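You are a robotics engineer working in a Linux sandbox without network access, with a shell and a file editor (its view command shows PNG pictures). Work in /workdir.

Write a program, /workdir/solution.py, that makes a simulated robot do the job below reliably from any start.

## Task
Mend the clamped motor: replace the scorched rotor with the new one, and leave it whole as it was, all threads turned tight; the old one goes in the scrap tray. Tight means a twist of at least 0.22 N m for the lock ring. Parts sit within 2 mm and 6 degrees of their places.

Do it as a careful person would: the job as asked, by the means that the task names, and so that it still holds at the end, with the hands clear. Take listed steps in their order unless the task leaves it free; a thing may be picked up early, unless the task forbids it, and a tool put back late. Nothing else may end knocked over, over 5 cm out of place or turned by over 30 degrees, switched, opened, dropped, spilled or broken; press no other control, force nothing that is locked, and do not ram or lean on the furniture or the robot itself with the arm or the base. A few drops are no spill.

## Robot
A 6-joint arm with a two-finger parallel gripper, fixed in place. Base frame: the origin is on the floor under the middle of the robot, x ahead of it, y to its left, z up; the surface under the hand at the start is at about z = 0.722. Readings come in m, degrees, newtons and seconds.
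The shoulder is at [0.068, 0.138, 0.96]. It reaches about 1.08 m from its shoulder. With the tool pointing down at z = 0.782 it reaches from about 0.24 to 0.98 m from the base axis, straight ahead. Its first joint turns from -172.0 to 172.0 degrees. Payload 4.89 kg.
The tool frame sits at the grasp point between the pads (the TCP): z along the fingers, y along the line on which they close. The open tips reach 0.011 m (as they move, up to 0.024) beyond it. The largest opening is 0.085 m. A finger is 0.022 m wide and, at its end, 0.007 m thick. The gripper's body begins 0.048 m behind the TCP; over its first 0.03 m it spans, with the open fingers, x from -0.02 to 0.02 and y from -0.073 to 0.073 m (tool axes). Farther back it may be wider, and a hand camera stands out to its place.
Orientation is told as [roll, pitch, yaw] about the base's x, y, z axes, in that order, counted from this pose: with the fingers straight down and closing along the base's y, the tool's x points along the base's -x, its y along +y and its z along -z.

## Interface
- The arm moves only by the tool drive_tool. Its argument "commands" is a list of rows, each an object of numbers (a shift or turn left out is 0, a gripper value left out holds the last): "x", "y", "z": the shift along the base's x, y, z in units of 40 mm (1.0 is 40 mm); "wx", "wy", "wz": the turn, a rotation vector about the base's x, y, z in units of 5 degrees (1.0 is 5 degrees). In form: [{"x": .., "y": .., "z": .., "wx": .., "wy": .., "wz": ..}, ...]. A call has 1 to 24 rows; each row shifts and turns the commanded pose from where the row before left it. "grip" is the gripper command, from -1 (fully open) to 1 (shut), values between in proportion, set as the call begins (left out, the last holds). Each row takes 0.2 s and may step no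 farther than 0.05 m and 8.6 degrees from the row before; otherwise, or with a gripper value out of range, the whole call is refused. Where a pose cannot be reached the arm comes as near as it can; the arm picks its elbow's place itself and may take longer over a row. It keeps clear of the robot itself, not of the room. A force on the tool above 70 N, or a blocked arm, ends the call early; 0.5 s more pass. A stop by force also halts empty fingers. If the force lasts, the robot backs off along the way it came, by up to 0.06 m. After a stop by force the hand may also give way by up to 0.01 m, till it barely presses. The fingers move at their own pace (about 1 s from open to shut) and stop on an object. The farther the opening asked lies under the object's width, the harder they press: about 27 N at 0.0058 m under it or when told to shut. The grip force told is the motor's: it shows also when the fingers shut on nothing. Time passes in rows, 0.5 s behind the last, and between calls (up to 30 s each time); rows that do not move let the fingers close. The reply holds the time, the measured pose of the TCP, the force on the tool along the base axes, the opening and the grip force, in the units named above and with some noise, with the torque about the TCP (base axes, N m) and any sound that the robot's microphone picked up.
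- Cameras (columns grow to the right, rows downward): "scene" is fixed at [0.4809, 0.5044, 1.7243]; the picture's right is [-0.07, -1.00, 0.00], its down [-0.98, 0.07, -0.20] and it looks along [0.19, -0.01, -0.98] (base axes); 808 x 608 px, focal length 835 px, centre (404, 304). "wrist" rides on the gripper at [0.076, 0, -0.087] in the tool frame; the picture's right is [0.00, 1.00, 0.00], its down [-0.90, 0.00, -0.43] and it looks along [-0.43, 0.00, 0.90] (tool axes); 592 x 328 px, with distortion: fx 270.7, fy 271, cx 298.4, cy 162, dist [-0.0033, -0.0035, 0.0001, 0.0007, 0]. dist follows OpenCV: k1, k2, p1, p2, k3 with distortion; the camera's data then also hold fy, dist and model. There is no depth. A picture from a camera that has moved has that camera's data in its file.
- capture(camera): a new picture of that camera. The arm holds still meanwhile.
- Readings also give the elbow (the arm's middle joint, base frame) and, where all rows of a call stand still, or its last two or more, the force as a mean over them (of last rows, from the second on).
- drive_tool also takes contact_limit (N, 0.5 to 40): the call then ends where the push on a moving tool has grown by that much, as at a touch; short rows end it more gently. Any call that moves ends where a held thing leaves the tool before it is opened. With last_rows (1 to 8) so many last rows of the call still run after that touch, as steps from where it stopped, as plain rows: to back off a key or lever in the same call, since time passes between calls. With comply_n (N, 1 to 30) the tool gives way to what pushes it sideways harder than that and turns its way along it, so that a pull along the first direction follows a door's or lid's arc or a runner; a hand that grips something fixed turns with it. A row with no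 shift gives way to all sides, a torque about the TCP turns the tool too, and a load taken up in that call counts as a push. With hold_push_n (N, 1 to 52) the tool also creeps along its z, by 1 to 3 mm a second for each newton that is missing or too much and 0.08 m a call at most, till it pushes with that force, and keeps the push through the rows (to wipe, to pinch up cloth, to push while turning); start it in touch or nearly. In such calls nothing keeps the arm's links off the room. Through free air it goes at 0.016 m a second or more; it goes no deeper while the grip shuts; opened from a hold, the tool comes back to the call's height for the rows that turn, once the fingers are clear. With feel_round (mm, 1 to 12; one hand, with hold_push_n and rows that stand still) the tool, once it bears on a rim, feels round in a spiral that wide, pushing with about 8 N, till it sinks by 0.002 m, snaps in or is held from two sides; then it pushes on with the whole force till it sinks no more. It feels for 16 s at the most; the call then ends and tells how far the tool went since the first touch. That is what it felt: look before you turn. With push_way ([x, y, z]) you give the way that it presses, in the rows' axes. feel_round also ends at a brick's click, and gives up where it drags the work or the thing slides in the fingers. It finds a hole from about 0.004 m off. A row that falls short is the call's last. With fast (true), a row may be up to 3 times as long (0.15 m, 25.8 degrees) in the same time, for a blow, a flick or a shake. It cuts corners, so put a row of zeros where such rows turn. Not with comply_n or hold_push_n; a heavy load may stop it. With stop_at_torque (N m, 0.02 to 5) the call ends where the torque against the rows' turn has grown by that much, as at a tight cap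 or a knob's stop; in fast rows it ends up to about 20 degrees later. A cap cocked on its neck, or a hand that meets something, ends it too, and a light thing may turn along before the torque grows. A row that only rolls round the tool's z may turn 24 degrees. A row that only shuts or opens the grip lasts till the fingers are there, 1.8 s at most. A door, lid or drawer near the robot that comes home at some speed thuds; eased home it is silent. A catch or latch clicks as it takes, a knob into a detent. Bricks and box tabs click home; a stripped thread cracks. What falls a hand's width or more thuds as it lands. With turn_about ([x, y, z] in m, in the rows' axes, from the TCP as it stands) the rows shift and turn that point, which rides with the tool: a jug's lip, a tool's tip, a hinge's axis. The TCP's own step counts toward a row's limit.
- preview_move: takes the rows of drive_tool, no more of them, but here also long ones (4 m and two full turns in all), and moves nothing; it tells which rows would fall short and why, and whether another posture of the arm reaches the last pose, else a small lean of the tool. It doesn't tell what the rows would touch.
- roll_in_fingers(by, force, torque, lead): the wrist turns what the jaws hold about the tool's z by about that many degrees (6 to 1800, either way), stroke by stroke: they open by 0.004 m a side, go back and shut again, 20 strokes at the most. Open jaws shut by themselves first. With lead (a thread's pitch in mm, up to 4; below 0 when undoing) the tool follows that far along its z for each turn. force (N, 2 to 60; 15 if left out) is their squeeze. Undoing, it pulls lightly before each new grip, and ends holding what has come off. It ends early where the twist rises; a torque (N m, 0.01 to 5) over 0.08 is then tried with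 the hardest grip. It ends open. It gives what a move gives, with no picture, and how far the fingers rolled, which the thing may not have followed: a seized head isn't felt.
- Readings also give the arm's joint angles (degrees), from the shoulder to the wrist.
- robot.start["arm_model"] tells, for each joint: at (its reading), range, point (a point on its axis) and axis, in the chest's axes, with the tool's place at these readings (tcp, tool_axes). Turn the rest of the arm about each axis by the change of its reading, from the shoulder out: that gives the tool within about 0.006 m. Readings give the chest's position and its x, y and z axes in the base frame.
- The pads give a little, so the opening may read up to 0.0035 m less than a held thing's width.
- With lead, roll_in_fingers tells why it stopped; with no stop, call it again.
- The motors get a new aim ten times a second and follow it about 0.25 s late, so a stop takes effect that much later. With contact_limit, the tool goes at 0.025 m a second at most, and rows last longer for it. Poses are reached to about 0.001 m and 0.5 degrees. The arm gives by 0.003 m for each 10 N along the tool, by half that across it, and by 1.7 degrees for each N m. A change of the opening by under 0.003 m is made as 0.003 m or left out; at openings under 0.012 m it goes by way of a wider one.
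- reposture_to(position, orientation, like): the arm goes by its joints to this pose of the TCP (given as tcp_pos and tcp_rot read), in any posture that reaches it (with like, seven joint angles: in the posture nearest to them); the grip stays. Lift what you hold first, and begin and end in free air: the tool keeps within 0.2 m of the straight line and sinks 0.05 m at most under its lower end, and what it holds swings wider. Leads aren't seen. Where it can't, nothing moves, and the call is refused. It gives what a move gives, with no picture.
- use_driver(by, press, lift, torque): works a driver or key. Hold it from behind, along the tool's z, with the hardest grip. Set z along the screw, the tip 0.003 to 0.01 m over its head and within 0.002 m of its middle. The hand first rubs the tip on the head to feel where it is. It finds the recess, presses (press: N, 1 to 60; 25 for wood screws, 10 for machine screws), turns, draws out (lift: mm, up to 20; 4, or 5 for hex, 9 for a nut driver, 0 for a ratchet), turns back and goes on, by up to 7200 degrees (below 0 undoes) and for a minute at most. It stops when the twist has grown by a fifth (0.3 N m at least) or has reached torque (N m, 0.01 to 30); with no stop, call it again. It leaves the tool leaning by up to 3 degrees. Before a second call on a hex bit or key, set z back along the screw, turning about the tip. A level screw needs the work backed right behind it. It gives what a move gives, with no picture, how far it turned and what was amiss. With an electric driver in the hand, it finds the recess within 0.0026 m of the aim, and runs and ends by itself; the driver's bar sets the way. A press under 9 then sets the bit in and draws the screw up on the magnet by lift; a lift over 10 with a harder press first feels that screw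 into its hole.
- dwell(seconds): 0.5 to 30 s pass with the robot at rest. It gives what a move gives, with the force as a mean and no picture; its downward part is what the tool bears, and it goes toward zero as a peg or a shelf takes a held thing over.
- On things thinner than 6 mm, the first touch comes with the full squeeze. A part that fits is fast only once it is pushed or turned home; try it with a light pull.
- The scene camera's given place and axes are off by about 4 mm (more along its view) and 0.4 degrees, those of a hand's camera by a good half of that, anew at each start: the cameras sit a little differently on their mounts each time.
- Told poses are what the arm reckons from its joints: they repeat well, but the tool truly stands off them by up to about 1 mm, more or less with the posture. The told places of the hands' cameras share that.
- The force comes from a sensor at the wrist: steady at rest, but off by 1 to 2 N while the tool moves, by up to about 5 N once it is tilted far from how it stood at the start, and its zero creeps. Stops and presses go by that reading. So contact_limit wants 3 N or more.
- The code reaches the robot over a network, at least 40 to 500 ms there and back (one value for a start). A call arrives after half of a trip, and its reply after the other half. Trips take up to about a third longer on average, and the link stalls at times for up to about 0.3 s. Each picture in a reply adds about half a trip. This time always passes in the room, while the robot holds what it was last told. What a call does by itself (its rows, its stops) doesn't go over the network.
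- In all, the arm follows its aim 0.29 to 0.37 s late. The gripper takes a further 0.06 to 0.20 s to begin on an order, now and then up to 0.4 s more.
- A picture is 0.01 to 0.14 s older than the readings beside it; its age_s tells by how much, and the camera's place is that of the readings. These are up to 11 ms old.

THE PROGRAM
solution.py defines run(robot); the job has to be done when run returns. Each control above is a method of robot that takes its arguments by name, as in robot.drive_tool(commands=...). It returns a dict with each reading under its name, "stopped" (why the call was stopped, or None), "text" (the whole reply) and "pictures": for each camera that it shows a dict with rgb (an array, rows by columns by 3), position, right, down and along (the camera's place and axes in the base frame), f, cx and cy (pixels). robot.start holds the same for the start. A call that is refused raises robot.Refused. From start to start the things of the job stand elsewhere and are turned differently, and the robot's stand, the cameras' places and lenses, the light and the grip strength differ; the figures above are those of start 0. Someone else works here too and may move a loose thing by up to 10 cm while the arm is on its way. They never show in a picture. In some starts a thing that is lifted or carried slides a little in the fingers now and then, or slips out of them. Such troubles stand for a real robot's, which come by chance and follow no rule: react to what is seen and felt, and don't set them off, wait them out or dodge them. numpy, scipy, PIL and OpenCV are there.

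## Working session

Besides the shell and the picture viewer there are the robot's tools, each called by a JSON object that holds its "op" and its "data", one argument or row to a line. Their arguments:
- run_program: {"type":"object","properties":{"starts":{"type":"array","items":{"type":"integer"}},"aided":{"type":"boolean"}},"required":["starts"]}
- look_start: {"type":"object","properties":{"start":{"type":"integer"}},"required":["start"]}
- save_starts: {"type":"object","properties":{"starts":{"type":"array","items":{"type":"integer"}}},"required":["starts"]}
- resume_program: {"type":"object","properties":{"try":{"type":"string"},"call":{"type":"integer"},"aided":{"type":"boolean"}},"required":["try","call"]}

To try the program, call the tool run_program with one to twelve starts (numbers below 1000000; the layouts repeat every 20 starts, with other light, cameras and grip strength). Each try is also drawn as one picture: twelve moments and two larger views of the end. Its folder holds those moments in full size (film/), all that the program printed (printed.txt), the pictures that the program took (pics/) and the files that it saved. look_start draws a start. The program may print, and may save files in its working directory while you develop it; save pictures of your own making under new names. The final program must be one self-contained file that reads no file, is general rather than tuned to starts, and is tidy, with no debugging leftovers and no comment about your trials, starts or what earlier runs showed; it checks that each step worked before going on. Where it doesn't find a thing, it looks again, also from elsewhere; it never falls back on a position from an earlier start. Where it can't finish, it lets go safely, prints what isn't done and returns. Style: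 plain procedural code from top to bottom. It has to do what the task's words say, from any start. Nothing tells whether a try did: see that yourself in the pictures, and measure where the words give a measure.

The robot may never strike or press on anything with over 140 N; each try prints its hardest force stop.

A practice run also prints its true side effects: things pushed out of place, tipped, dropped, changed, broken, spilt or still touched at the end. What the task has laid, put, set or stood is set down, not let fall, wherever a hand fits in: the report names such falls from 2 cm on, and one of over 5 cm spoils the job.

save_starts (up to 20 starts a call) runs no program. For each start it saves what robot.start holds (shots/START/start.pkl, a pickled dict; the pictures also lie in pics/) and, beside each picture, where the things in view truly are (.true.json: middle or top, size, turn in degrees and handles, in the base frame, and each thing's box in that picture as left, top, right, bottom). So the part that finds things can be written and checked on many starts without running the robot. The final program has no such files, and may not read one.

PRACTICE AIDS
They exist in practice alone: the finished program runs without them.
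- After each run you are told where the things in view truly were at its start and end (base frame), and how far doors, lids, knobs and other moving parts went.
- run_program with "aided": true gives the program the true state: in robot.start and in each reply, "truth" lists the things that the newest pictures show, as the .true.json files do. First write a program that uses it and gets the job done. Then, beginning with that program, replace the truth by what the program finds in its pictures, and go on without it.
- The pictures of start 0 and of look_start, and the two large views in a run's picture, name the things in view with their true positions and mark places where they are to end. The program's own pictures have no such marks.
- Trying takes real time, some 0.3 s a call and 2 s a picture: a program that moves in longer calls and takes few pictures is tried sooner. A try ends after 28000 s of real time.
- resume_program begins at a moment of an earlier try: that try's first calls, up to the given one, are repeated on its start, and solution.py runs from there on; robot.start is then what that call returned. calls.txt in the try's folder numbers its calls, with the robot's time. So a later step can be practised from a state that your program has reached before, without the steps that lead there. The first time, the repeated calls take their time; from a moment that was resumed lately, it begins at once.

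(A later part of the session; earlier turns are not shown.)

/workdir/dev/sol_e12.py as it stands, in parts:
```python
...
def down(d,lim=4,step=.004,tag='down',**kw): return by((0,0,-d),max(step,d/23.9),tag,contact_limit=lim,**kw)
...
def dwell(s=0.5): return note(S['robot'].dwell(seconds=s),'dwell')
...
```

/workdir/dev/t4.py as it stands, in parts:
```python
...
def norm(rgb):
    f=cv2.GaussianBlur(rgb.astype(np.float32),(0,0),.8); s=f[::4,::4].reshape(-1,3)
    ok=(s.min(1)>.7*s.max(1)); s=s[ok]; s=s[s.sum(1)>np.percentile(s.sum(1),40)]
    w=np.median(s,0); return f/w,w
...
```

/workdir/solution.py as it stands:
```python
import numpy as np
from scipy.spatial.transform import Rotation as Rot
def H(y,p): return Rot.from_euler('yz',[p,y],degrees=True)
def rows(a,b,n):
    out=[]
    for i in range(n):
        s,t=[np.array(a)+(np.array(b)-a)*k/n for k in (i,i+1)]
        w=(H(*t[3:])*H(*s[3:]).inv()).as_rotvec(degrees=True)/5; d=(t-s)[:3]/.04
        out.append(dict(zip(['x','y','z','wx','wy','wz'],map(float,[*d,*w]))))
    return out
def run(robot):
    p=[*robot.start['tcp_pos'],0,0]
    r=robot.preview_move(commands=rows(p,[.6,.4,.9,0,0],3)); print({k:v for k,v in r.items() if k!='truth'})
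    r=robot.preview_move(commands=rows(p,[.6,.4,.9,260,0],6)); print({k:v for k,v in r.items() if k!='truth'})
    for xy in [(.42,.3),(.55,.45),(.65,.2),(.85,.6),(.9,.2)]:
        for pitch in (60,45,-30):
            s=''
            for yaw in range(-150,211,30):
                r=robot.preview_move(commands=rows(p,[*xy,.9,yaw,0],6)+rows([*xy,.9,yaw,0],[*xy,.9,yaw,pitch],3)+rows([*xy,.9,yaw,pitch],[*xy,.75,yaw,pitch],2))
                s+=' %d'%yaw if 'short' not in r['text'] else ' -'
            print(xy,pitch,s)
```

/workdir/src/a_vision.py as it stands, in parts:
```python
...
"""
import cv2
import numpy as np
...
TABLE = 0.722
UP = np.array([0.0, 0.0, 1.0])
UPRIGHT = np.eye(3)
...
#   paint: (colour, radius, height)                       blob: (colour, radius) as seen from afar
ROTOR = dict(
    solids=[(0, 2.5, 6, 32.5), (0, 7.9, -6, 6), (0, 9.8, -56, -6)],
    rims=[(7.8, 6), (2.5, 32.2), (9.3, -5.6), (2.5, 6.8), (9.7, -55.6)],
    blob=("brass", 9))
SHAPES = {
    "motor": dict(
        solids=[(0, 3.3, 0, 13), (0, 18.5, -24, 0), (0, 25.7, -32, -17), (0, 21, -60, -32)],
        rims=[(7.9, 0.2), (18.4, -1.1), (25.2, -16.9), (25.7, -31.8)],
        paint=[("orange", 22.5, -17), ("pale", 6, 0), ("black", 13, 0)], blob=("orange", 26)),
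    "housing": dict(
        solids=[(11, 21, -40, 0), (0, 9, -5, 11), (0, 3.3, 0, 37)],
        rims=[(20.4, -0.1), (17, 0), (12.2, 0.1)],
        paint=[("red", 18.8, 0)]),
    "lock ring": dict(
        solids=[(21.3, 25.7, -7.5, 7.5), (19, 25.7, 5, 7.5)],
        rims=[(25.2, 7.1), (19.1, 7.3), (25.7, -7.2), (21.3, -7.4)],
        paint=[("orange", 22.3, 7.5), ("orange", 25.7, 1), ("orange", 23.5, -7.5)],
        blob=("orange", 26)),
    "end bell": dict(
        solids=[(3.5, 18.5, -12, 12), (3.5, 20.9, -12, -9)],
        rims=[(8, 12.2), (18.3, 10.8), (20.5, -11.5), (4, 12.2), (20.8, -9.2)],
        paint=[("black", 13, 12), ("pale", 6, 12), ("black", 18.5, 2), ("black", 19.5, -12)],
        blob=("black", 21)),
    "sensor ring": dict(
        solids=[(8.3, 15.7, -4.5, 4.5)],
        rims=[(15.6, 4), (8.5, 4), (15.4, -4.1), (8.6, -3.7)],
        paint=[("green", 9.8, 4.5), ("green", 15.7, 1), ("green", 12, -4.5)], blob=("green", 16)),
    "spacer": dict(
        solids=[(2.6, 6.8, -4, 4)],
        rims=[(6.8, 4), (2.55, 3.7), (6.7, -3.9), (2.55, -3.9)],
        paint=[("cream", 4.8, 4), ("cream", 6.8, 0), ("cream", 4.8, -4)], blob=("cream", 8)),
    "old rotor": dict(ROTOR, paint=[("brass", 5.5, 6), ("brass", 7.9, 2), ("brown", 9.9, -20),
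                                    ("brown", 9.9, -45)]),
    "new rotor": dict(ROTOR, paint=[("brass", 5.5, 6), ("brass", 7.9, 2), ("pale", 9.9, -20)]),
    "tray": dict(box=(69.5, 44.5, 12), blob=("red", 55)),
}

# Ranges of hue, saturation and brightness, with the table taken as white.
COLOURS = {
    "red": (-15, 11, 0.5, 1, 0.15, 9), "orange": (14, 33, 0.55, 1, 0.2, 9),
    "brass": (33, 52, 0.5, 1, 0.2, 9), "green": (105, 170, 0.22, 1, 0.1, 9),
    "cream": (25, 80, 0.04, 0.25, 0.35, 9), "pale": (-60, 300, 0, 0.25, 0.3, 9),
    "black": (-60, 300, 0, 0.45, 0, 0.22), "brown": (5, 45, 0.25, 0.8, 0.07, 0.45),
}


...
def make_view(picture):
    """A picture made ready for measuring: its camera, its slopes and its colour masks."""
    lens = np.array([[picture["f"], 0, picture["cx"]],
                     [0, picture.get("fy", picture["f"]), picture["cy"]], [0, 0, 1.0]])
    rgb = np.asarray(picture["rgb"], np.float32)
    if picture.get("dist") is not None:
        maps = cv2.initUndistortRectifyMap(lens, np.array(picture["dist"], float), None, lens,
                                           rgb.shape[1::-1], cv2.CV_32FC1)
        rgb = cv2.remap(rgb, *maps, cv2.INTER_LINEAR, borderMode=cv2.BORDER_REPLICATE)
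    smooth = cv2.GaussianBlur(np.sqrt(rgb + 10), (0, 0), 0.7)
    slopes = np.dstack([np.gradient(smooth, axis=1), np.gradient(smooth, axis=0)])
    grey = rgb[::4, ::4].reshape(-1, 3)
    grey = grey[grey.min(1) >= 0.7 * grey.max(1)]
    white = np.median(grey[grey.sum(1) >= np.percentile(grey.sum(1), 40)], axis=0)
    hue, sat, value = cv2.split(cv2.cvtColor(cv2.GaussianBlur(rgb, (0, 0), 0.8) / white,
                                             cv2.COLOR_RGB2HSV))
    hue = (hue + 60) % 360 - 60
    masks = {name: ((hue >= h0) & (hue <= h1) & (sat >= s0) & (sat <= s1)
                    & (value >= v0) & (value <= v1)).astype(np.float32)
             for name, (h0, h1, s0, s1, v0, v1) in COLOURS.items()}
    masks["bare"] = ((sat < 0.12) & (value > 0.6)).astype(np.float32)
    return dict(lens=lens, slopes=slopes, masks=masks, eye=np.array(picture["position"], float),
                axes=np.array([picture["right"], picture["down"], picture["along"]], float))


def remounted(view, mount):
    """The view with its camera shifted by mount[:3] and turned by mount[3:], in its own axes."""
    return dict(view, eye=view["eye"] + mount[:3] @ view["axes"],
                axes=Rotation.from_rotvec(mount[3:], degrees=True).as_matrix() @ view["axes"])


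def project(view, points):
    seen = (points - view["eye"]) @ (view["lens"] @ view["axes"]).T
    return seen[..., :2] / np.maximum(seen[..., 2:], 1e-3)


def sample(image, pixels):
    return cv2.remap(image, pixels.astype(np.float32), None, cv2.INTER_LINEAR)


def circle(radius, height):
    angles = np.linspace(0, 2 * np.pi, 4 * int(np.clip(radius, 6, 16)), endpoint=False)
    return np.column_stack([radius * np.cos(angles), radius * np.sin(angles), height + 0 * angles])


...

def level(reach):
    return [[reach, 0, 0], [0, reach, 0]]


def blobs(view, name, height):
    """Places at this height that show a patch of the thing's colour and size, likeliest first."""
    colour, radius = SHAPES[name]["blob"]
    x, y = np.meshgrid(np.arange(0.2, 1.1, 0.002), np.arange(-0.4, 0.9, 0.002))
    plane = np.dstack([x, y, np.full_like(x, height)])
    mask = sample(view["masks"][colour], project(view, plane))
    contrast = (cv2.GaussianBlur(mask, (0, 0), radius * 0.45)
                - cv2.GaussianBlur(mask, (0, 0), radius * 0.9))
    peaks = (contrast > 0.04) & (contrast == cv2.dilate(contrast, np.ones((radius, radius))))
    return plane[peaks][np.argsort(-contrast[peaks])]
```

```bash
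cd /workdir && python3 - <<'EOF'
s=open('src/a_vision.py').read()
a=s.index('ROTOR = dict('); b=s.index('# Ranges of hue')
s=s[:a]+'''ROTOR = dict(
    solids=[(0, 2.5, 6, 32.5), (0, 7.9, -6, 6), (0, 9.8, -56, -6)],
    rims=[(7.8, 6), (2.5, 32.2), (9.3, -5.6), (2.5, 6.8), (9.7, -55.6)],
    blob=("brass", 9))
SHAPES = {
    "motor": dict(
        solids=[(0, 3.3, 0, 13), (0, 18.5, -24, 0), (0, 25.7, -32, -17), (0, 21, -60, -32)],
        rims=[(7.9, 0.2), (18.4, -1.1), (25.2, -16.9), (25.7, -31.8)],
        paint=[("orange", 22.5, -17), ("pale", 6, 0), ("black", 13, 0)], blob=("orange", 26)),
    "lock ring": dict(
        solids=[(21.3, 25.7, -7.5, 7.5), (19, 25.7, 5, 7.5)],
        rims=[(25.2, 7.1), (19.1, 7.3), (25.7, -7.2), (21.3, -7.4)],
        paint=[("orange", 22.3, 7.5), ("orange", 25.7, 1), ("orange", 23.5, -7.5)],
        blob=("orange", 26)),
    "end bell": dict(
        solids=[(3.5, 18.5, -12, 12), (3.5, 20.9, -12, -9)],
        rims=[(8, 12.2), (18.3, 10.8), (20.5, -11.5), (4, 12.2), (20.8, -9.2)],
        paint=[("black", 13, 12), ("pale", 6, 12), ("black", 18.5, 2), ("black", 19.5, -12)],
        blob=("black", 21)),
    "sensor ring": dict(
        solids=[(8.3, 15.7, -4.5, 4.5)],
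        rims=[(15.6, 4), (8.5, 4), (15.4, -4.1), (8.6, -3.7)],
        paint=[("green", 9.8, 4.5), ("green", 15.7, 1), ("green", 12.5, -4.5)], blob=("green", 16)),
    "spacer": dict(
        solids=[(2.6, 6.8, -4, 4)],
        rims=[(6.8, 4), (2.55, 3.7), (6.7, -3.9), (2.55, -3.9)],
        paint=[("cream", 4.8, 4), ("cream", 6.8, 0), ("cream", 4.8, -4)], blob=("cream", 8)),
    "old rotor": dict(ROTOR, paint=[("brass", 5.5, 6), ("brass", 7.9, 2), ("brown", 9.8, -20),
                                    ("brown", 9.8, -45)]),
    "new rotor": dict(ROTOR, paint=[("brass", 5.5, 6), ("brass", 7.9, 2), ("steel", 9.8, -20),
                                    ("steel", 9.8, -45)]),
    "rotor top": dict(
        solids=[(0, 2.5, 6, 32.5), (0, 7.9, -2, 6)], rims=[(7.8, 6), (2.5, 32.2), (2.5, 6.8)],
        paint=[("brass", 5.5, 6)], blob=("brass", 9)),
    "tray": dict(box=(69.5, 44.5, 12), blob=("red", 55)),
}

# The loose parts, in m.  width: across the pads; foot: from the middle down to the lower end;
# radius: height of the middle when it lies on its side; depth: how far the fingertips reach past
# the middle; seat: height of the middle over the table when it is in the motor; play: how far
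# above its seat it may come to rest while it is still held.
PARTS = {
    "lock ring": dict(width=0.052, foot=0.0075, radius=0.0257, depth=0.006, seat=0.0772, play=0.010),
    "end bell": dict(width=0.037, foot=0.012, radius=0.020, depth=0.005, seat=0.090, play=0.005),
    "sensor ring": dict(width=0.0316, foot=0.0045, radius=0.0157, depth=0.0027, seat=0.0825, play=0.005),
    "spacer": dict(width=0.014, foot=0.004, radius=0.0068, depth=0.002, seat=0.092, play=0.005),
    "old rotor": dict(width=0.016, foot=0.0715, radius=0.0098, depth=0.002, seat=0.0815, play=0.012),
    "new rotor": dict(width=0.016, foot=0.0715, radius=0.0098, depth=0.002, seat=0.0815, play=0.012),
}
BELL_TOP = 0.102                # heights over the table
SHAFT_TOP = 0.114
STAND_SEAT = 0.0755
ROTOR_MIDDLE = 0.0195           # from a rotor's collar to the middle of its length

'''+s[b:]
s=s.replace('''    "black": (-60, 300, 0, 0.45, 0, 0.22), "brown": (5, 45, 0.25, 0.8, 0.07, 0.45),
}''','''    "black": (-60, 300, 0, 0.45, 0, 0.22), "brown": (5, 45, 0.25, 0.8, 0.07, 0.45),
    "steel": (-60, 300, 0, 0.2, 0.25, 0.82), "bare": (-60, 300, 0, 0.12, 0.6, 9),
}''')
s=s.replace('''    masks["bare"] = ((sat < 0.12) & (value > 0.6)).astype(np.float32)\n''','')
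s=s.replace('''def level(reach):
    return [[reach, 0, 0], [0, reach, 0]]
''','''def level(reach):
    return [[reach, 0, 0], [0, reach, 0]]


def turned(yaw, tilt=0):
    """Axes that are tilted toward +x and then turned about the vertical."""
    return Rotation.from_euler("yz", [tilt, yaw], degrees=True).as_matrix()


def yaw_and_tilt(pose):
    x, y, z = pose["turn"][:, 2]
    return np.degrees(np.arctan2(y, x)), np.degrees(np.arctan2(np.hypot(x, y), z))


def apart(a, b):
    return np.hypot(a[0] - b[0], a[1] - b[1])
''')
open('src/a_vision.py','w').write(s)
EOF
cat > src/b_motion.py <<'EOF'


# ---------------------------------------------------------------- moving

# A hand pose is (place of the TCP, yaw, pitch).  The pads always close along a level line; a
# positive pitch leans the hand so that its camera comes up.
DOWN = np.diag([-1.0, 1.0, -1.0])
OPEN = 0.085
job = {}


def hand_turn(yaw, pitch):
    return turned(yaw, pitch) @ DOWN


def tcp():
    return np.array(job["reply"]["tcp_pos"], float)


def tool_turn():
    return Rotation.from_euler("xyz", job["reply"]["tcp_rot"], degrees=True).as_matrix() @ DOWN


def gap():
    return job["reply"]["finger_gap"]


def finger_reach(opening):
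    """How far the fingertips stand out beyond the TCP."""
    return np.interp(opening, [0.014, 0.032, 0.042, 0.052, 0.06, 0.07, 0.085],
                     [0.024, 0.0232, 0.022, 0.0204, 0.0188, 0.016, 0.0106])


def aim_from_readings():
    """Takes the measured pose as the commanded one."""
    turn, joints = tool_turn(), job["reply"]["joint angles"]
    wound = joints[0] - joints[-1]
    yaw = wound + (np.degrees(np.arctan2(-turn[0, 1], turn[1, 1])) - wound + 180) % 360 - 180
    x, _, z = turned(yaw).T @ turn[:, 2]
    job.update(aim=(tcp(), yaw, np.degrees(np.arctan2(-x, -z))), aim_turn=turn)


def rows_through(poses, step, swing=7):
    rows, (place, yaw, pitch), turn = [], job["aim"], job["aim_turn"]
    for goal, goal_yaw, goal_pitch in poses:
        askew = Rotation.from_matrix(turn @ hand_turn(yaw, pitch).T).as_rotvec(degrees=True)
        angle = np.hypot(goal_yaw - yaw, goal_pitch - pitch) + np.linalg.norm(askew)
        count = int(np.ceil(max(np.linalg.norm(goal - place) / step, angle / swing, 1)))
        for share in np.arange(1, count + 1) / count:
            after = (Rotation.from_rotvec(askew * (1 - share), degrees=True).as_matrix()
                     @ hand_turn(yaw + share * (goal_yaw - yaw), pitch + share * (goal_pitch - pitch)))
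            spin = Rotation.from_matrix(after @ turn.T).as_rotvec(degrees=True)
            rows.append(dict(zip(("x", "y", "z", "wx", "wy", "wz"),
                                 map(float, [*(goal - place) / count / 0.04, *spin / 5]))))
            turn = after
        place, yaw, pitch = goal, goal_yaw, goal_pitch
    return rows


def set_gap(opening):
    job["reply"] = job["robot"].drive_tool(commands=[{}], grip=float(max(-1, 1 - 2 * opening / OPEN)))


def check_still_held():
    held = job["held"]
    if held and (gap() < held["gap"] - 0.004 or "left the tool" in str(job["reply"]["stopped"])):
        set_gap(0)
        aim_from_readings()
        job["places"][held["name"]] = dict(centre=tcp(), turn=UPRIGHT, lost=True)
        job["held"] = dict(held, gap=gap()) if gap() > 0.003 else None
        raise RuntimeError(f"the {held['name']} slipped")


def move(*poses, step=0.035, touch=None):
    """Goes through the hand poses.  With touch (N), tells whether something was met on the way."""
    rows = rows_through(poses, step)
    options = {"contact_limit": touch} if touch else {}
    for first in range(0, len(rows), 24):
        job["reply"] = job["robot"].drive_tool(commands=rows[first:first + 24], **options)
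        if job["reply"]["stopped"]:
            break
    stopped = job["reply"]["stopped"]
    place, yaw, pitch = poses[-1]
    turn = hand_turn(yaw, pitch)
    short = (np.linalg.norm(tcp() - place) > 0.004
             or Rotation.from_matrix(turn @ tool_turn().T).magnitude() > np.radians(2))
    if stopped or short:
        aim_from_readings()
    else:
        job.update(aim=(place + 0.4 * (tcp() - place), yaw, pitch), aim_turn=turn)
    check_still_held()
    if touch and "force" in str(stopped):
        return True
    if stopped or np.linalg.norm(tcp() - place) > 0.012:
        raise RuntimeError(f"the arm did not get there ({stopped})")
    if short:
        job["reply"] = job["robot"].drive_tool(commands=rows_through(poses[-1:], step))
        aim_from_readings()
        check_still_held()
    return False


def feel_to(place, yaw, pitch, touch=4):
    """Goes slowly until it touches something; tells whether it did."""
    return move((place, yaw, pitch), touch=touch,
                step=max(0.003, np.linalg.norm(place - job["aim"][0]) / 23))


def rise(height, step=0.035):
    place, yaw, pitch = job["aim"]
    move((place + height * UP, yaw, pitch), step=step)


def route(place, yaw, pitch):
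    """Up, across above everything on the table, and down."""
    here, here_yaw, here_pitch = job["aim"]
    if apart(here, place) < 0.006 and abs(yaw - here_yaw) + abs(pitch - here_pitch) < 10:
        return [(place, yaw, pitch)]
    cruise = TABLE + (0.215 if job["held"] and "rotor" in job["held"]["name"] else 0.165)
    poses = [(np.array([*here[:2], cruise]), here_yaw, here_pitch)] * int(here[2] < cruise - 0.005)
    poses += [(np.array([*place[:2], max(cruise, place[2])]), yaw, pitch)]
    return poses + [(place, yaw, pitch)] * int(place[2] < cruise)


def travel(place, yaw=0, pitch=0):
    move(*route(place, yaw, pitch))


def reachable(place, yaw, pitch):
    rows = rows_through(route(place, yaw, pitch), step=0.15, swing=25)
    return "every row" in job["robot"].preview_move(commands=rows[:24])["text"]


def roll(by, force, lead, **limit):
    job["reply"] = job["robot"].roll_in_fingers(by=by, force=force, lead=lead, **limit)
    aim_from_readings()
    return str(job["reply"]["stopped"] or "")


def look(camera="wrist"):
    view = make_view(job["robot"].capture(camera=camera)["pictures"][camera])
    return remounted(view, job["mount"]) if camera == "wrist" else view


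# ---------------------------------------------------------------- keeping clear

def obstacles(but):
    """The known things as upright cylinders: x, y, radius, top."""
    x, y, _ = job["motor"]
    things = [(x, y, 0.027, SHAFT_TOP), (x, y, 0.045, 0.04), (x, y, 0.062, 0.008),
              (*job["stand"][:2], 0.015, 0.04), (*job["stand"][:2], 0.034, 0.006)]
    for name, pose in job["places"].items():
        if name == but or pose.get("lost"):
            continue
        if name == "tray":
            rim = [(u, v, 0) for u in np.linspace(-0.067, 0.067, 13) for v in (-0.042, 0.042)]
            rim += [(u, v, 0) for u in (-0.067, 0.067) for v in np.linspace(-0.03, 0.03, 7)]
            things += [(*(pose["centre"] + pose["turn"] @ point)[:2], 0.004, 0.024) for point in rim]
            continue
        part = PARTS[name]
        for along in np.linspace(-0.06, 0.024, 6) if "rotor" in name else [0]:
            x, y, z = pose["centre"] + along * pose["turn"][:, 2]
            things.append((x, y, part["radius"], z - TABLE + min(part["foot"], 0.012)))
    return np.array(things) + [0, 0, 0, TABLE]


def clearance(place, yaw, pitch, opening, things):
    """The least distance between the hand, taken as a set of balls, and the things."""
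    half, tip = opening / 2, finger_reach(opening)
    balls = [(0, 0, -0.08, 0.035), (0, 0, -0.13, 0.045), (0, 0, -0.19, 0.05), (0.076, 0, -0.095, 0.03)]
    for side in (-1, 1):
        balls += [(x, side * (half + 0.004), tip - 0.004, 0.004) for x in (-0.007, 0, 0.007)]
        balls += [(0, side * (half + 0.009), 0, 0.012), (0, side * (half + 0.02), -0.03, 0.016),
                  (0, side * 0.052, -0.065, 0.022)]
    balls = np.array(balls)
    centres = (place + balls[:, :3] @ hand_turn(yaw, pitch).T)[:, None]
    beside = np.linalg.norm(centres[..., :2] - things[:, :2], axis=2) - things[:, 2]
    above = centres[..., 2] - things[:, 3]
    return (np.hypot(beside.clip(0), above.clip(0)) - balls[:, 3:]).min()


def roomiest(name, poses, need=-1):
    """Of hand poses in the order of preference, the one that has room and is in reach, or None."""
    things = obstacles(name)
    room = np.array([min(clearance(*pose, PARTS[name]["width"] + 0.014, things), 0.008)
                     for pose in poses])
    for i in np.argsort(-room, kind="stable")[:40]:
        if room[i] > need and reachable(*poses[i]):
            return poses[i]
    return None


def free_spots(name, margin=0):
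    """Bare places on the table on the near side of the motor, the nearest first."""
    x, y = np.meshgrid(np.arange(-0.3, -0.1, 0.0125), np.arange(-0.25, 0.251, 0.0125))
    spots = np.column_stack([x.ravel(), y.ravel(), 0 * x.ravel()]) + job["motor"]
    around = np.vstack([circle(radius, 0) for radius in (6, 20, 35, 50)]) / 1000
    bare = sample(job["survey"]["masks"]["bare"], project(job["survey"], spots[:, None] + around))
    things = obstacles(name)
    room = (np.linalg.norm(spots[:, None, :2] - things[:, :2], axis=2) - things[:, 2]).min(1)
    spots = spots[(bare.min(1) > 0.5) & (room > PARTS[name]["radius"] + 0.03 + margin)]
    return spots[np.argsort([apart(spot, job["motor"]) for spot in spots])]


# ---------------------------------------------------------------- finding things

def outlooks(around):
    """Views of the table: from the fixed camera, then from the hand at one place after another."""
    yield look("scene")
    for x, y in ((-0.05, 0), (-0.22, 0), (-0.15, 0.2), (0.03, 0.17), (0.08, -0.03), (0.03, -0.2),
                 (-0.18, -0.2)):
        place = np.array([around[0] + x, around[1] + y, TABLE + 0.31])
        if reachable(place, 0, 0):
            travel(place)
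            yield look()
            yield look("scene")


def on_the_bench(spot):
    """Whether a place is on the open table, short of the leaflet behind the motor."""
    return spot[0] < job["motor"][0] + 0.14 and apart(spot, job["motor"]) < 0.55


def find(name, height, around, edge):
    """Finds something that stands level at a known height."""
    for view in outlooks(around):
        poses = [fit([view], name, np.array([*spot[:2], height]), turned(yaw), level(0.02),
                     [25 * UP] * (name == "tray"))
                 for spot in blobs(view, name, height)[:6]
                 if name != "rotor top" or (on_the_bench(spot) and apart(spot, around) > 0.05)
                 for yaw in ((0, 45, 90, 135) if name == "tray" else (0,))]
        poses = [pose for pose in poses if pose["colour"] > 0.8 and pose["edge"] > edge]
        if poses:
            return max(poses, key=lambda pose: pose["score"])
    raise RuntimeError(f"the {name} was not found")


def resting_poses(name):
    """The ways a part can lie: its axes and the height of its middle."""
    part = PARTS[name]
    sides = [(turned(yaw, 90), part["radius"]) for yaw in range(0, 360, 30)]
    return sides + [(turned(0, tilt), part["foot"]) for tilt in (0, 180) if "rotor" not in name]


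def inspect(name, guess):
    """Measures a part in any attitude from two sides; None if it is not there."""
    things = obstacles(name)
    place = np.array([*guess[:2], guess[2] + 0.11])
    if min(clearance(place, yaw, 0, OPEN, things) for yaw in (0, 45, 90)) < 0.015:
        place[2] = max(place[2], TABLE + 0.165)
    views, across, anchors = [], [], []
    for yaw in (0, 90):
        if not reachable(place, yaw, 0):
            return None
        travel(place, yaw)
        view = look()
        spots = [spot for spot in blobs(view, name, guess[2]) if apart(spot, guess) < 0.04]
        if not spots:
            return None
        ray = (spots[0] - view["eye"]) / np.linalg.norm(spots[0] - view["eye"])
        views.append(view)
        across.append(np.eye(3) - np.outer(ray, ray))
        anchors.append(across[-1] @ view["eye"])
    centre = np.linalg.solve(sum(across), sum(anchors))
    shape = name
    turns = [turn for turn, _ in resting_poses(name)]
    if "rotor" not in name:
        turns += [turned(yaw, tilt) for tilt in (40, 140) for yaw in range(0, 360, 60)]
    elif centre[2] > TABLE + 0.06:
        shape, turns = "rotor top", [UPRIGHT]
    poses = [fit(views, shape, centre, turn, 0.007 * np.eye(3), 20 * turn.T[:2]) for turn in turns]
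    poses = sorted(poses, key=lambda pose: -pose["score"])[:3]
    pose = max((fit(views, shape, pose["centre"], pose["turn"], 0.003 * np.eye(3), 8 * pose["turn"].T[:2])
                for pose in poses), key=lambda pose: pose["score"])
    if name == "spacer" and pose["turn"][2, 2] < 0:
        pose["turn"] = pose["turn"] @ DOWN
    return pose if pose["edge"] > 1.05 and pose["colour"] > 0.55 else None


def search(name):
    """Looks for a part that is not where it was left."""
    last = job["places"][name]["centre"]
    job["places"][name]["lost"] = True
    set_gap(OPEN)
    for holder in (job["motor"], job["stand"]):
        pose = apart(last, holder) < 0.05 and inspect(name, holder + PARTS[name]["seat"] * UP)
        if pose:
            return pose
    travel(np.array([min(last[0], job["motor"][0]) - 0.02, last[1], TABLE + 0.24]))
    tried = [pose["centre"] for other, pose in job["places"].items()
             if other != "tray" and not pose.get("lost")]
    for view in chain([look()], outlooks(job["motor"])):
        spots = [spot for spot in blobs(view, name, TABLE + 0.01) if on_the_bench(spot)
                 and all(apart(spot, other) > 0.012 for other in tried)]
        poses = [max((fit([view], name, np.array([*spot[:2], TABLE + height]), turn, level(0.012))
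                      for turn, height in resting_poses(name)), key=lambda pose: pose["score"])
                 for spot in spots[:8]]
        for guess in sorted(poses, key=lambda pose: -pose["score"])[:3]:
            if guess["edge"] > 0.8 and guess["colour"] > 0.5:
                pose = inspect(name, guess["centre"])
                if pose:
                    return pose
                tried.append(guess["centre"])
    raise RuntimeError(f"the {name} was not found")


def grip_pose(name, centre, yaw, pitch=0, pad=None):
    """The hand pose that has the point centre at pad: (across the pad, in from its tip)."""
    across, depth = pad or (0, PARTS[name]["depth"])
    inside = [across, 0, finger_reach(PARTS[name]["width"]) - depth]
    return centre - hand_turn(yaw, pitch) @ inside, yaw, pitch


def grip_from_above(name, centre):
    yaws = sorted(range(-120, 121, 15), key=abs)
    return roomiest(name, [grip_pose(name, centre, yaw) for yaw in yaws])


def seat_of(name):
    return job["motor"] + PARTS[name]["seat"] * UP


def seated(name, pose):
    return pose["centre"] is not None and np.linalg.norm(pose["centre"] - seat_of(name)) < 0.0025


def confirm(name, pose):
    """Hovers over a part that should stand upright here and measures it; None if it is not there."""
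    in_motor = apart(pose["centre"], job["motor"]) < 0.005
    grip = grip_pose(name, pose["centre"], 0) if in_motor else grip_from_above(name, pose["centre"])
    if grip is None:
        raise RuntimeError(f"the {name} is out of reach")
    if abs(gap() - PARTS[name]["width"] - 0.014) > 0.003:
        set_gap(PARTS[name]["width"] + 0.014)
    travel(grip[0] + 0.035 * UP, grip[1])
    found = fit([look()], "rotor top" if "rotor" in name else name, pose["centre"],
                shifts=level(0.006 if in_motor else 0.012))
    if found["edge"] < (1.0 if in_motor else 1.25) or found["colour"] < (0.45 if in_motor else 0.6):
        return None
    if in_motor:
        return pose if apart(found["centre"], job["motor"]) < 0.0022 else None
    return found


def locate(name):
    """The pose of a part, freshly seen."""
    pose = job["places"][name]
    found = not pose.get("lost") and yaw_and_tilt(pose)[1] < 1 and confirm(name, pose)
    if not found:
        found = search(name)
        rests = [TABLE + PARTS[name]["foot"], TABLE + STAND_SEAT]
        if apart(found["centre"], job["motor"]) < 0.005:
            rests = [TABLE + PARTS[name]["seat"]]
        for height in rests:
            if abs(found["centre"][2] - height) < 0.004 and yaw_and_tilt(found)[1] < 15:
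                level_pose = dict(centre=np.array([*found["centre"][:2], height]), turn=UPRIGHT)
                found = confirm(name, level_pose) or found
    job["places"][name] = found
    return found
EOF
cat > src/c_job.py <<'EOF'


# ---------------------------------------------------------------- handling

def held_offset():
    """The held part as the hand's camera sees it: its shift across the pads and its tilt."""
    held, axes = job["held"], tool_turn()
    view = dict(look(), jaws=axes[:, 1] / (gap() / 2))
    centre, turn = tcp() + axes @ held["centre"], axes @ held["turn"]
    rotor = "rotor" in held["name"]
    shifts = [0.001 * axes[:, 1], 0.005 * turn[:, 2] if rotor else 0.009 * axes[:, 0]]
    seen = fit([view], held["name"], centre, turn, shifts, [15 * axes[:, 1]])
    swing = Rotation.from_matrix(seen["turn"] @ turn.T).as_rotvec(degrees=True)
    return np.array([(seen["centre"] - centre) @ axes[:, 0], swing @ axes[:, 1]])


def take_hold(name, centre, tilt):
    """Notes how the part lies in the shut fingers."""
    inside = tool_turn().T @ (centre - tcp())
    angle = tilt - job["aim"][2]
    job["held"] = dict(name=name, centre=inside * [1, 0, 1], angle=angle, gap=gap(),
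                       turn=DOWN @ turned(0, angle))
    job["held"]["offset"] = held_offset()


def lift():
    """Draws the held part straight up, slowly while it is on a shaft or in a bore."""
    name, (place, yaw, pitch) = job["held"]["name"], job["aim"]
    if min(apart(place, job["motor"]), apart(place, job["stand"])) > 0.045:
        return rise(0.02, step=0.01)
    clear = TABLE + (0.19 if "rotor" in name else 0.16)
    if feel_to(np.array([*place[:2], max(clear, place[2] + 0.01)]), yaw, pitch, touch=15):
        job["held"] = None
        raise RuntimeError(f"the {name} is stuck")


def pick(name, centre, tilt, grip):
    """Takes a part whose axis has this tilt in the plane of the hand's pitch."""
    if grip is None:
        raise RuntimeError(f"the {name} is out of reach")
    place, yaw, pitch = grip
    width = PARTS[name]["width"]
    if abs(gap() - width - 0.014) > 0.003:
        set_gap(width + 0.014)
    if apart(place, tcp()) > 0.002 or abs(yaw - job["aim"][1]) + abs(pitch - job["aim"][2]) > 2:
        travel(place + 0.035 * UP, yaw, pitch)
    if feel_to(place, yaw, pitch) and tcp()[2] > place[2] + 0.002:
        job["places"][name]["lost"] = True
        raise RuntimeError(f"the fingers met something on the way to the {name}")
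    set_gap(0)
    if not width - 0.003 < gap() < width + 0.007:
        job["places"][name]["lost"] = True
        raise RuntimeError(f"the fingers did not get the {name}")
    take_hold(name, centre, tilt)
    lift()


def holding_pose(centre, yaw, tilt):
    """The hand pose that brings the held part's middle to centre, with its axis at this tilt."""
    pitch = tilt - job["held"]["angle"]
    return centre - hand_turn(yaw, pitch) @ job["held"]["centre"], yaw, pitch


def release(centre, turn):
    name = job["held"]["name"]
    job["held"] = None
    job["places"][name] = dict(centre=centre, turn=turn)
    set_gap(gap() + 0.014)
    rise(0.035, step=0.01)


def set_down(tilt=0):
    """Puts the held part on a free place of the table, with its axis at this tilt."""
    name = job["held"]["name"]
    on_side = abs(tilt) == 90
    height = PARTS[name]["radius" if on_side else "foot"]
    simple = tilt == 0 and abs(job["held"]["angle"]) < 20
    spots = free_spots(name, 0 if simple else 0.04 if "rotor" in name else 0.02)
    if not simple:
        spots = [spot for spot in spots if spot[0] < job["motor"][0] - 0.14]
    poses = [holding_pose(spot + height * UP, yaw, tilt)
             for spot in spots[:40] for yaw in ((0,) if simple else (90, -90))]
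    pose = roomiest(name, poses, need=0) if poses else None
    if pose is None:
        raise RuntimeError(f"there is no room to put the {name} down")
    place, yaw, pitch = pose
    centre = place + hand_turn(yaw, pitch) @ job["held"]["centre"]
    travel(place + 0.03 * UP, yaw, pitch)
    feel_to(place - 0.012 * UP, yaw, pitch)
    release(centre, turned(yaw, tilt))


def quarter_turn_pad(height, next_height):
    """Where on the pads a part can be held with the fingertips off the table at -30 and at 60."""
    across, depth = np.meshgrid(np.arange(-8, 8.1, 0.5) / 1000, np.arange(1, 6.1, 0.5) / 1000)
    before = height - 0.866 * depth - 0.5 * (0.011 - across)
    after = next_height - 0.5 * depth - 0.866 * (0.011 + across)
    merit = 5 * np.minimum(before, 0.0012) + np.minimum(after, 0.0012) + 0.1 * depth - 0.05 * abs(across)
    return across.flat[merit.argmax()], depth.flat[merit.argmax()]


def rearrange(name, pose):
    """Takes a part that lies awkwardly and puts it down squarely where the hand has room."""
    yaw, tilt = yaw_and_tilt(pose)
    square = 90 if "rotor" in name else 90 * round(tilt / 90)
    side = 1 if square >= tilt else -1
    yaws = [yaw + (0 if side > 0 else 180) + turns for turns in (0, -360)]
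    if abs(square - tilt) < 15:
        yaws = [yaw + half for half in (0, -180, 180, -360)]
        yaws = yaws if square == 90 else list(range(-120, 121, 15))
    middle = pose["centre"] - (0.03 if "rotor" in name else 0) * pose["turn"][:, 2]
    pad = (0, 0.005) if square == 90 else None
    grip = roomiest(name, [grip_pose(name, middle, yaw, 0, pad) for yaw in sorted(yaws, key=abs)])
    axis = turned(grip[1] if grip else 0).T @ pose["turn"][:, 2]
    tilt = np.degrees(np.arctan2(axis[0], axis[2]))
    pick(name, pose["centre"], tilt, grip)
    set_down(np.copysign(square, tilt))


def turn_up(name, pose):
    """Turns a ring that lies on its side or upside down a quarter turn toward upright."""
    part = PARTS[name]
    yaw, tilt = yaw_and_tilt(pose)
    if abs(tilt - 90) < 15:
        tilt, heights, yaws = -90, (part["radius"], part["foot"]), [yaw - 180, yaw + 180]
    else:
        tilt, heights, yaws = -180, (part["foot"], part["radius"]), range(-120, 121, 30)
    centre = np.array([*pose["centre"][:2], TABLE + heights[0]])
    grips = [grip_pose(name, centre, yaw, -30, quarter_turn_pad(*heights)) for yaw in yaws]
    flat = np.dot(pose["turn"][:, 2], turned(grips[0][1], tilt)[:, 2]) > 0.96
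    grip = flat and abs(pose["centre"][2] - centre[2]) < 0.004 and roomiest(name, grips, need=0.004)
    if not grip:
        return rearrange(name, pose)
    pick(name, centre, tilt, grip)
    set_down(tilt + 90)


def in_tray(pose):
    tray = job["places"]["tray"]
    ends = [pose["centre"] + along * pose["turn"][:, 2] - tray["centre"] for along in (-0.0715, 0.0325)]
    return all((abs(end @ tray["turn"]) < [0.069, 0.044, 0.014]).all() for end in ends)


def fetch(name, pose):
    """Ends holding the part so that it can be put in upright or, the old rotor, laid flat."""
    for _ in range(6):
        yaw, tilt = yaw_and_tilt(pose)
        centre = pose["centre"]
        if name == "old rotor" and tilt < 15:
            grips = [grip_pose(name, centre, yaw, -45, (0.0096, 0.0014)) for yaw in (0, 30, -30, 60, -60)]
            return pick(name, centre, 0, roomiest(name, grips))
        if tilt < (15 if "rotor" in name else 1):
            return pick(name, centre, 0, grip_pose(name, centre, job["aim"][1]))
        if "rotor" in name:
            flat = abs(tilt - 90) < 8 and centre[2] < TABLE + 0.014
            centre = np.array([*centre[:2], TABLE + PARTS[name]["radius"]])
            if name == "old rotor":
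                point, pitch, pad = centre - 0.02 * turned(yaw)[:, 0], 45, (-0.002, 0.003)
            else:
                point, pitch, pad = centre, 60, (-0.0025, 0.002)
            grips = [grip_pose(name, point, yaw + turns, pitch, pad) for turns in (0, 360, -360)]
            grip = flat and roomiest(name, grips, need=0.004)
            if grip:
                return pick(name, centre, 90, grip)
            rearrange(name, pose)
        else:
            turn_up(name, pose)
        pose = locate(name)
    raise RuntimeError(f"the {name} could not be set upright")


def check_hold():
    """Makes sure that a ring has not shifted in the fingers, and allows for a rotor's swing."""
    held = job["held"]
    shift, swing = held_offset() - held["offset"]
    if "rotor" in held["name"]:
        if abs(swing) > 1.5:
            held.update(angle=held["angle"] + swing, turn=DOWN @ turned(0, held["angle"] + swing))
    elif abs(shift) > 0.0015 or abs(np.radians(swing)) * PARTS[held["name"]]["radius"] > 0.0016:
        raise RuntimeError(f"the {held['name']} has shifted in the fingers")


def insert(seat):
    """Lowers the held part on to its seat, trying a little to each side if it catches."""
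    name = job["held"]["name"]
    part = PARTS[name]
    entry = TABLE + part["foot"] + (0.095 if "rotor" in name else SHAFT_TOP + 0.008) - seat[2]
    travel(*holding_pose(seat + (entry + 0.015 * ("rotor" in name)) * UP, 0, 0))
    for x, y in ((0, 0), (0, 0), (1, 0), (-1, 0), (0, 1), (0, -1), (2, 0), (-2, 0), (1, 1), (-1, -1),
                 (1, -1), (-1, 1), (3, 0), (-3, 0)):
        check_hold()
        place, yaw, pitch = holding_pose(seat + [0.0011 * x, 0.0011 * y, 0], 0, 0)
        move((place + entry * UP, yaw, pitch), step=0.008)
        feel_to(place - 0.004 * UP, yaw, pitch, touch=3.5)
        if tcp()[2] < place[2] + part["play"]:
            return
        move((np.array([*tcp()[:2], place[2] + entry]), yaw, pitch), step=0.008)
    raise RuntimeError(f"the {name} does not go in")


def let_go():
    """Puts away whatever is held and takes the hand up."""
    held = job["held"]
    if held and "rotor" in held["name"] and abs(held["angle"]) < 25:
        insert(job["stand"] + STAND_SEAT * UP)
        release(job["stand"] + STAND_SEAT * UP, UPRIGHT)
    elif held:
        set_down(90 if "rotor" in held["name"] and held["angle"] > 0 else
                 90 * round((held["angle"] + job["aim"][2]) / 90))
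    elif gap() < 0.06:
        set_gap(gap() + 0.014)
    rise(max(0.0, TABLE + 0.165 - job["aim"][0][2]), step=0.015)


# ---------------------------------------------------------------- the steps of the job

def measure_motor():
    """Finds the motor's axis and, from views all round it, how the hand's camera really sits."""
    job["mount"] = np.zeros(6)
    set_gap(OPEN)
    top = find("motor", TABLE + BELL_TOP, job["aim"][0] * [0, 0.5, 1] + [0.65, 0.17, 0], 1.5)["centre"]
    views, pixels = [], []
    for back, height, yaw in ((0.2, 0.18, 0), (0, 0.13, 0), (0, 0.045, -120), (0, 0.045, 120),
                              (0, 0.045, 0), (0, 0.005, 0)):
        move((top + [-back, 0, height], yaw, 0))
        view = look()
        seen = fit([view], "motor", top, shifts=level(0.025 if height > 0.1 else 0.008))
        if seen["edge"] < 1.4 or seen["colour"] < 0.55:
            raise RuntimeError("the motor was not where it had seemed")
        if height > 0.1:
            top = seen["centre"]
        views.append(view)
        pixels.append(project(view, seen["centre"]))

    def misfit(values):
        errors = [project(remounted(view, values[2:]), top + [*values[:2], 0]) - pixel
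                  for view, pixel in zip(views, pixels)]
        return np.concatenate([np.ravel(errors) / 0.25, values[2:5] / 0.002, values[5:] / 0.2])

    solution = least_squares(misfit, np.zeros(8), x_scale=[0.001] * 5 + [0.1] * 3)
    if abs(solution.fun).max() > 8:
        raise RuntimeError("the views of the motor do not agree")
    job["mount"] = solution.x[2:]
    job["motor"] = top + [*solution.x[:2], -BELL_TOP]
    job["survey"] = remounted(views[0], job["mount"])
    job["places"] = {name: dict(centre=seat_of(name), turn=UPRIGHT) for name in PARTS}


def find_tray():
    job["places"]["tray"] = find("tray", TABLE + 0.012, job["motor"], 1.5)


def find_new_rotor():
    job["places"]["new rotor"] = find("rotor top", TABLE + STAND_SEAT, job["motor"], 1.0)
    job["stand"] = job["places"]["new rotor"]["centre"] - STAND_SEAT * UP


def unscrew():
    """Undoes the lock ring and ends holding it."""
    if feel_to(*grip_pose("lock ring", seat_of("lock ring"), 0)):
        raise RuntimeError("the fingers met something on the way to the lock ring")
    for _ in range(4):
        if "come off" in roll(-1800, 30, -1.0):
            take_hold("lock ring", tcp() + 0.0168 * tool_turn()[:, 2], 0)
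            lift()
            return move((job["aim"][0], 0, 0))
    raise RuntimeError("the lock ring does not come off")


def take_off(name):
    pose = locate(name)
    if apart(pose["centre"], job["motor"]) < 0.07:
        if name == "lock ring" and seated(name, pose):
            unscrew()
        else:
            fetch(name, pose)
        set_down()
        if apart(locate(name)["centre"], job["motor"]) < 0.07:
            raise RuntimeError(f"the {name} is still at the motor")


def tray_seen():
    """Measures the tray again from where the hand is; tells whether it is there."""
    tray = job["places"]["tray"]
    seen = fit([look()], "tray", tray["centre"], tray["turn"], level(0.02), [12 * UP])
    if seen["edge"] > 1.0 and seen["colour"] > 0.55:
        job["places"]["tray"] = seen
    return job["places"]["tray"] is seen


def pose_in_tray():
    """The hand pose that lays the held rotor along the middle of the tray."""
    tray = job["places"]["tray"]
    along = np.degrees(np.arctan2(tray["turn"][1, 0], tray["turn"][0, 0])) % 180
    outward = np.degrees(np.arctan2(tray["centre"][1], tray["centre"][0]))
    yaws = [(abs(off) + 0.2 * abs((along + half - outward) % 360 - 180), along + half + off)
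            for half in (0, -180, 180, -360) for off in (0, -10, 10, -20, 20)]
    poses = [holding_pose(tray["centre"] + 0.003 * UP + ROTOR_MIDDLE * turned(yaw)[:, 0], yaw, 90)
             for _, yaw in sorted(yaws) if -175 < yaw - outward + 10 < 175]
    pose = roomiest("tray", poses)
    if pose is None:
        raise RuntimeError("the tray is out of reach")
    return pose


def scrap(name):
    pose = locate(name)
    if in_tray(pose):
        return
    fetch(name, pose)
    for _ in range(4):
        place, yaw, pitch = pose_in_tray()
        travel(place + 0.13 * UP, yaw, pitch)
        if tray_seen():
            place, yaw, pitch = pose_in_tray()
            move((place + 0.07 * UP, yaw, pitch))
            feel_to(place - 0.01 * UP, yaw, pitch)
            centre = tcp() + tool_turn() @ job["held"]["centre"]
            if tray_seen() and in_tray(dict(centre=centre, turn=turned(yaw, 90))):
                break
            rise(0.13)
        find_tray()
    else:
        raise RuntimeError("the rotor could not be brought into the tray")
    release(np.array([*centre[:2], TABLE + 0.014]), turned(yaw, 90))
    rise(0.04)
    laid = job["places"][name]
    seen = fit([look()], name, laid["centre"], laid["turn"], level(0.015), [15 * UP])
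    if not (seen["edge"] > 0.9 and seen["colour"] > 0.5 and in_tray(seen)):
        raise RuntimeError("the old rotor was not seen in the tray")
    job["places"][name] = seen


def put_on(name):
    pose = locate(name)
    if not seated(name, pose):
        fetch(name, pose)
        insert(seat_of(name))
        release(seat_of(name), UPRIGHT)
        if not seated(name, locate(name)):
            raise RuntimeError(f"the {name} is not on its seat")


def screw_on(name):
    pose = locate(name)
    if seated(name, pose):
        feel_to(*grip_pose(name, seat_of(name), 0))
    else:
        fetch(name, pose)
        insert(seat_of(name))
    job["held"] = None
    job["places"][name] = dict(centre=seat_of(name), turn=UPRIGHT)
    stops = ""
    for _ in range(4):
        stops = stops or roll(1800, 15, 1.0, torque=0.35)
    rise(0.035, step=0.01)
    if "torque" not in stops or not seated(name, locate(name)):
        take_off(name)
        raise RuntimeError("the lock ring did not come tight on its seat")


def run(robot):
    job.update(robot=robot, reply=robot.dwell(seconds=0.5), held=None)
    aim_from_readings()
    inner = ["spacer", "sensor ring", "end bell"]
    steps = [("find the motor", measure_motor), ("find the scrap tray", find_tray),
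             ("find the new rotor", find_new_rotor)]
    steps += [(f"take off the {name}", take_off, name) for name in ["lock ring"] + inner[::-1]]
    steps += [("lay the old rotor in the tray", scrap, "old rotor")]
    steps += [(f"put in the {name}", put_on, name) for name in ["new rotor"] + inner]
    steps += [("screw the lock ring tight", screw_on, "lock ring")]
    failures = 0
    while steps and failures < 8:
        text, step, *names = steps[0]
        try:
            if failures:
                let_go()
            step(*names)
            steps, failures = steps[1:], 0
        except (RuntimeError, robot.Refused) as trouble:
            print(f"Trouble trying to {text}: {trouble}.")
            failures += 1
    try:
        let_go()
        rise(0.08)
    except (RuntimeError, robot.Refused) as trouble:
        print(f"Trouble taking the hand away: {trouble}.")
    print("Not done: " + "; ".join(step[0] for step in steps) + "." if steps else "The motor is mended.")
EOF
sed -i 's/^import cv2$/from itertools import chain\n\nimport cv2/' src/a_vision.py
cat > dev/tail.py <<'EOF'


# ---- dev harness
import pickle, time, traceback
FAULTS = {}
_run, _fit = run, fit
LOG = []
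def dlog(*a):
    with open('log.txt', 'a') as f: print(*a, file=f)
NMS = {'lock ring':'lock ring','end bell':'end bell','sensor ring':'sensor ring','spacer':'rotor spacer','old rotor':'scorched rotor','new rotor':'new rotor','motor':'end bell','tray':'scrap tray'}
class Proxy:
    def __init__(s, r): s.r=r; s.Refused=r.Refused; s.start=r.start; s.n=0; s.truth=[]; s.calls=0; s.carry={}
    def __getattr__(s, k):
        def f(**kw):
            import sys
            st=[fr.name for fr in traceback.extract_stack() if fr.filename.endswith('solution.py') and fr.name not in('f','run','<genexpr>','<module>','wrapped')]
            if k=='drive_tool' and job.get('held'): 
                r=inject(s,kw,st)
                if r: return r
            r=getattr(s.r,k)(**kw); s.calls+=1
            if k=='capture':
                s.n+=1; s.truth=r.get('truth',[])
                pickle.dump(dict(job['reply'],pictures=r['pictures'],truth=s.truth,mount=job.get('mount'),stack=st,held=job.get('held'),motor=job.get('motor')),open('%03d.pkl'%s.n,'wb'))
                dlog('  PIC',s.n,kw['camera'],'/'.join(st))
            elif k=='preview_move':
                if 'every' not in r['text']: dlog('  PRE',r['text'][:110])
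            else: dlog('%d'%s.calls,'/'.join(st),'t=%.0f'%r['time_s'],r['tcp_pos'],r['tcp_rot'],'F',r['wrist_force'],'gap',r['finger_gap'],(r['stopped'] or '')[:70],[l for l in r['text'].split('\n') if l.startswith(('heard','fingers r'))] or '')
            return r
        return f
def inject(s,kw,st): return None
def fit(views,name,centre,*a,**k):
    p=_fit(views,name,centre,*a,**k); R=job['robot']; e=''
    who=traceback.extract_stack()[-2].name
    if who in('<listcomp>','<genexpr>','inspect','find','search'): return p
    for t in R.truth:
        if 'centre' in t and (t['name']==NMS.get(name) or name=='rotor top' and 'rotor'==t['name'][-5:] and apart(t['centre'],centre)<.03):
            c=np.array(t['centre'])+(.0195*p['turn'][:,2] if 'rotor' in name else .012*UP if name=='motor' else 0); e='err %s ttilt %s'%(np.round(1e3*(p['centre']-c),1).tolist(),t.get('tilt'))
    dlog('    FIT',who,name,'edge %.2f col %.2f'%(p['edge'],p['colour']),np.round(p['centre'],4).tolist(),'tilt %.1f'%yaw_and_tilt(p)[1],e); return p
def traced(fn):
    def wrapped(*a,**k):
        r=fn(*a,**k)
        if isinstance(r,dict):
            T=[(t['centre'],t.get('tilt')) for t in job['robot'].truth if 'centre' in t and t['name']==NMS.get(a[0])]
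            dlog('    RES',fn.__name__,a[0],np.round(r['centre'],4).tolist(),'yaw/tilt',np.round(yaw_and_tilt(r)).tolist(),'edge %.2f col %.2f'%(r.get('edge',0),r.get('colour',0)),'true',T)
        else: dlog('    RES',fn.__name__,a[:1],r if r is None else np.round(r,4).tolist())
        return r
    return wrapped
find,inspect,held_offset=map(traced,(find,inspect,held_offset))
_print=print
def print(*a,**k):
    if 'file' not in k: dlog('PRINT',*a)
    _print(*a,**k)
def run(robot):
    _run(Proxy(robot)); dlog('MOUNT',job['mount'].tolist(),job['motor'].tolist())
EOF
cat > dev/build.sh <<'EOF'
#!/bin/sh
cd /workdir && cat src/a_vision.py src/b_motion.py src/c_job.py "$@" > solution.py && python3 -c "import ast;ast.parse(open('solution.py').read())" && wc -l solution.py
EOF
chmod +x dev/build.sh
python3 - <<'EOF'
s=open('/workdir/src/b_motion.py').read()
s=s.replace('''def roomiest(name, poses, need=-1):
    """Of hand poses in the order of preference, the one that has room and is in reach, or None."""
    things = obstacles(name)
    room = np.array([min(clearance(*pose, PARTS[name]["width"] + 0.014, things), 0.008)
                     for pose in poses])''','''def roomiest(name, poses, need=-1, but=()):
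    """Of hand poses in the order of preference, the one that has room and is in reach, or None."""
    things = obstacles(name, *but)
    room = np.array([min(clearance(*pose, PARTS[name]["width"] + 0.014, things), 0.008)
                     for pose in poses])''').replace("def obstacles(but):","def obstacles(*but):").replace("if name == but or pose","if name in but or pose").replace('''pose["centre"] is not None and ''','')
open('/workdir/src/b_motion.py','w').write(s)
s=open('/workdir/src/c_job.py').read()
s=s.replace('roomiest("tray", poses)','roomiest("old rotor", poses, but=["tray"])')
s=s.replace('''    job["places"] = {name: dict(centre=seat_of(name), turn=UPRIGHT) for name in PARTS}
''','''    job["places"] = {name: dict(centre=seat_of(name), turn=UPRIGHT) for name in PARTS}
    travel(top + [-0.15, 0, 0.1])
''')
open('/workdir/src/c_job.py','w').write(s)
EOF
dev/build.sh dev/tail.py
```

```text
1037 solution.py
```

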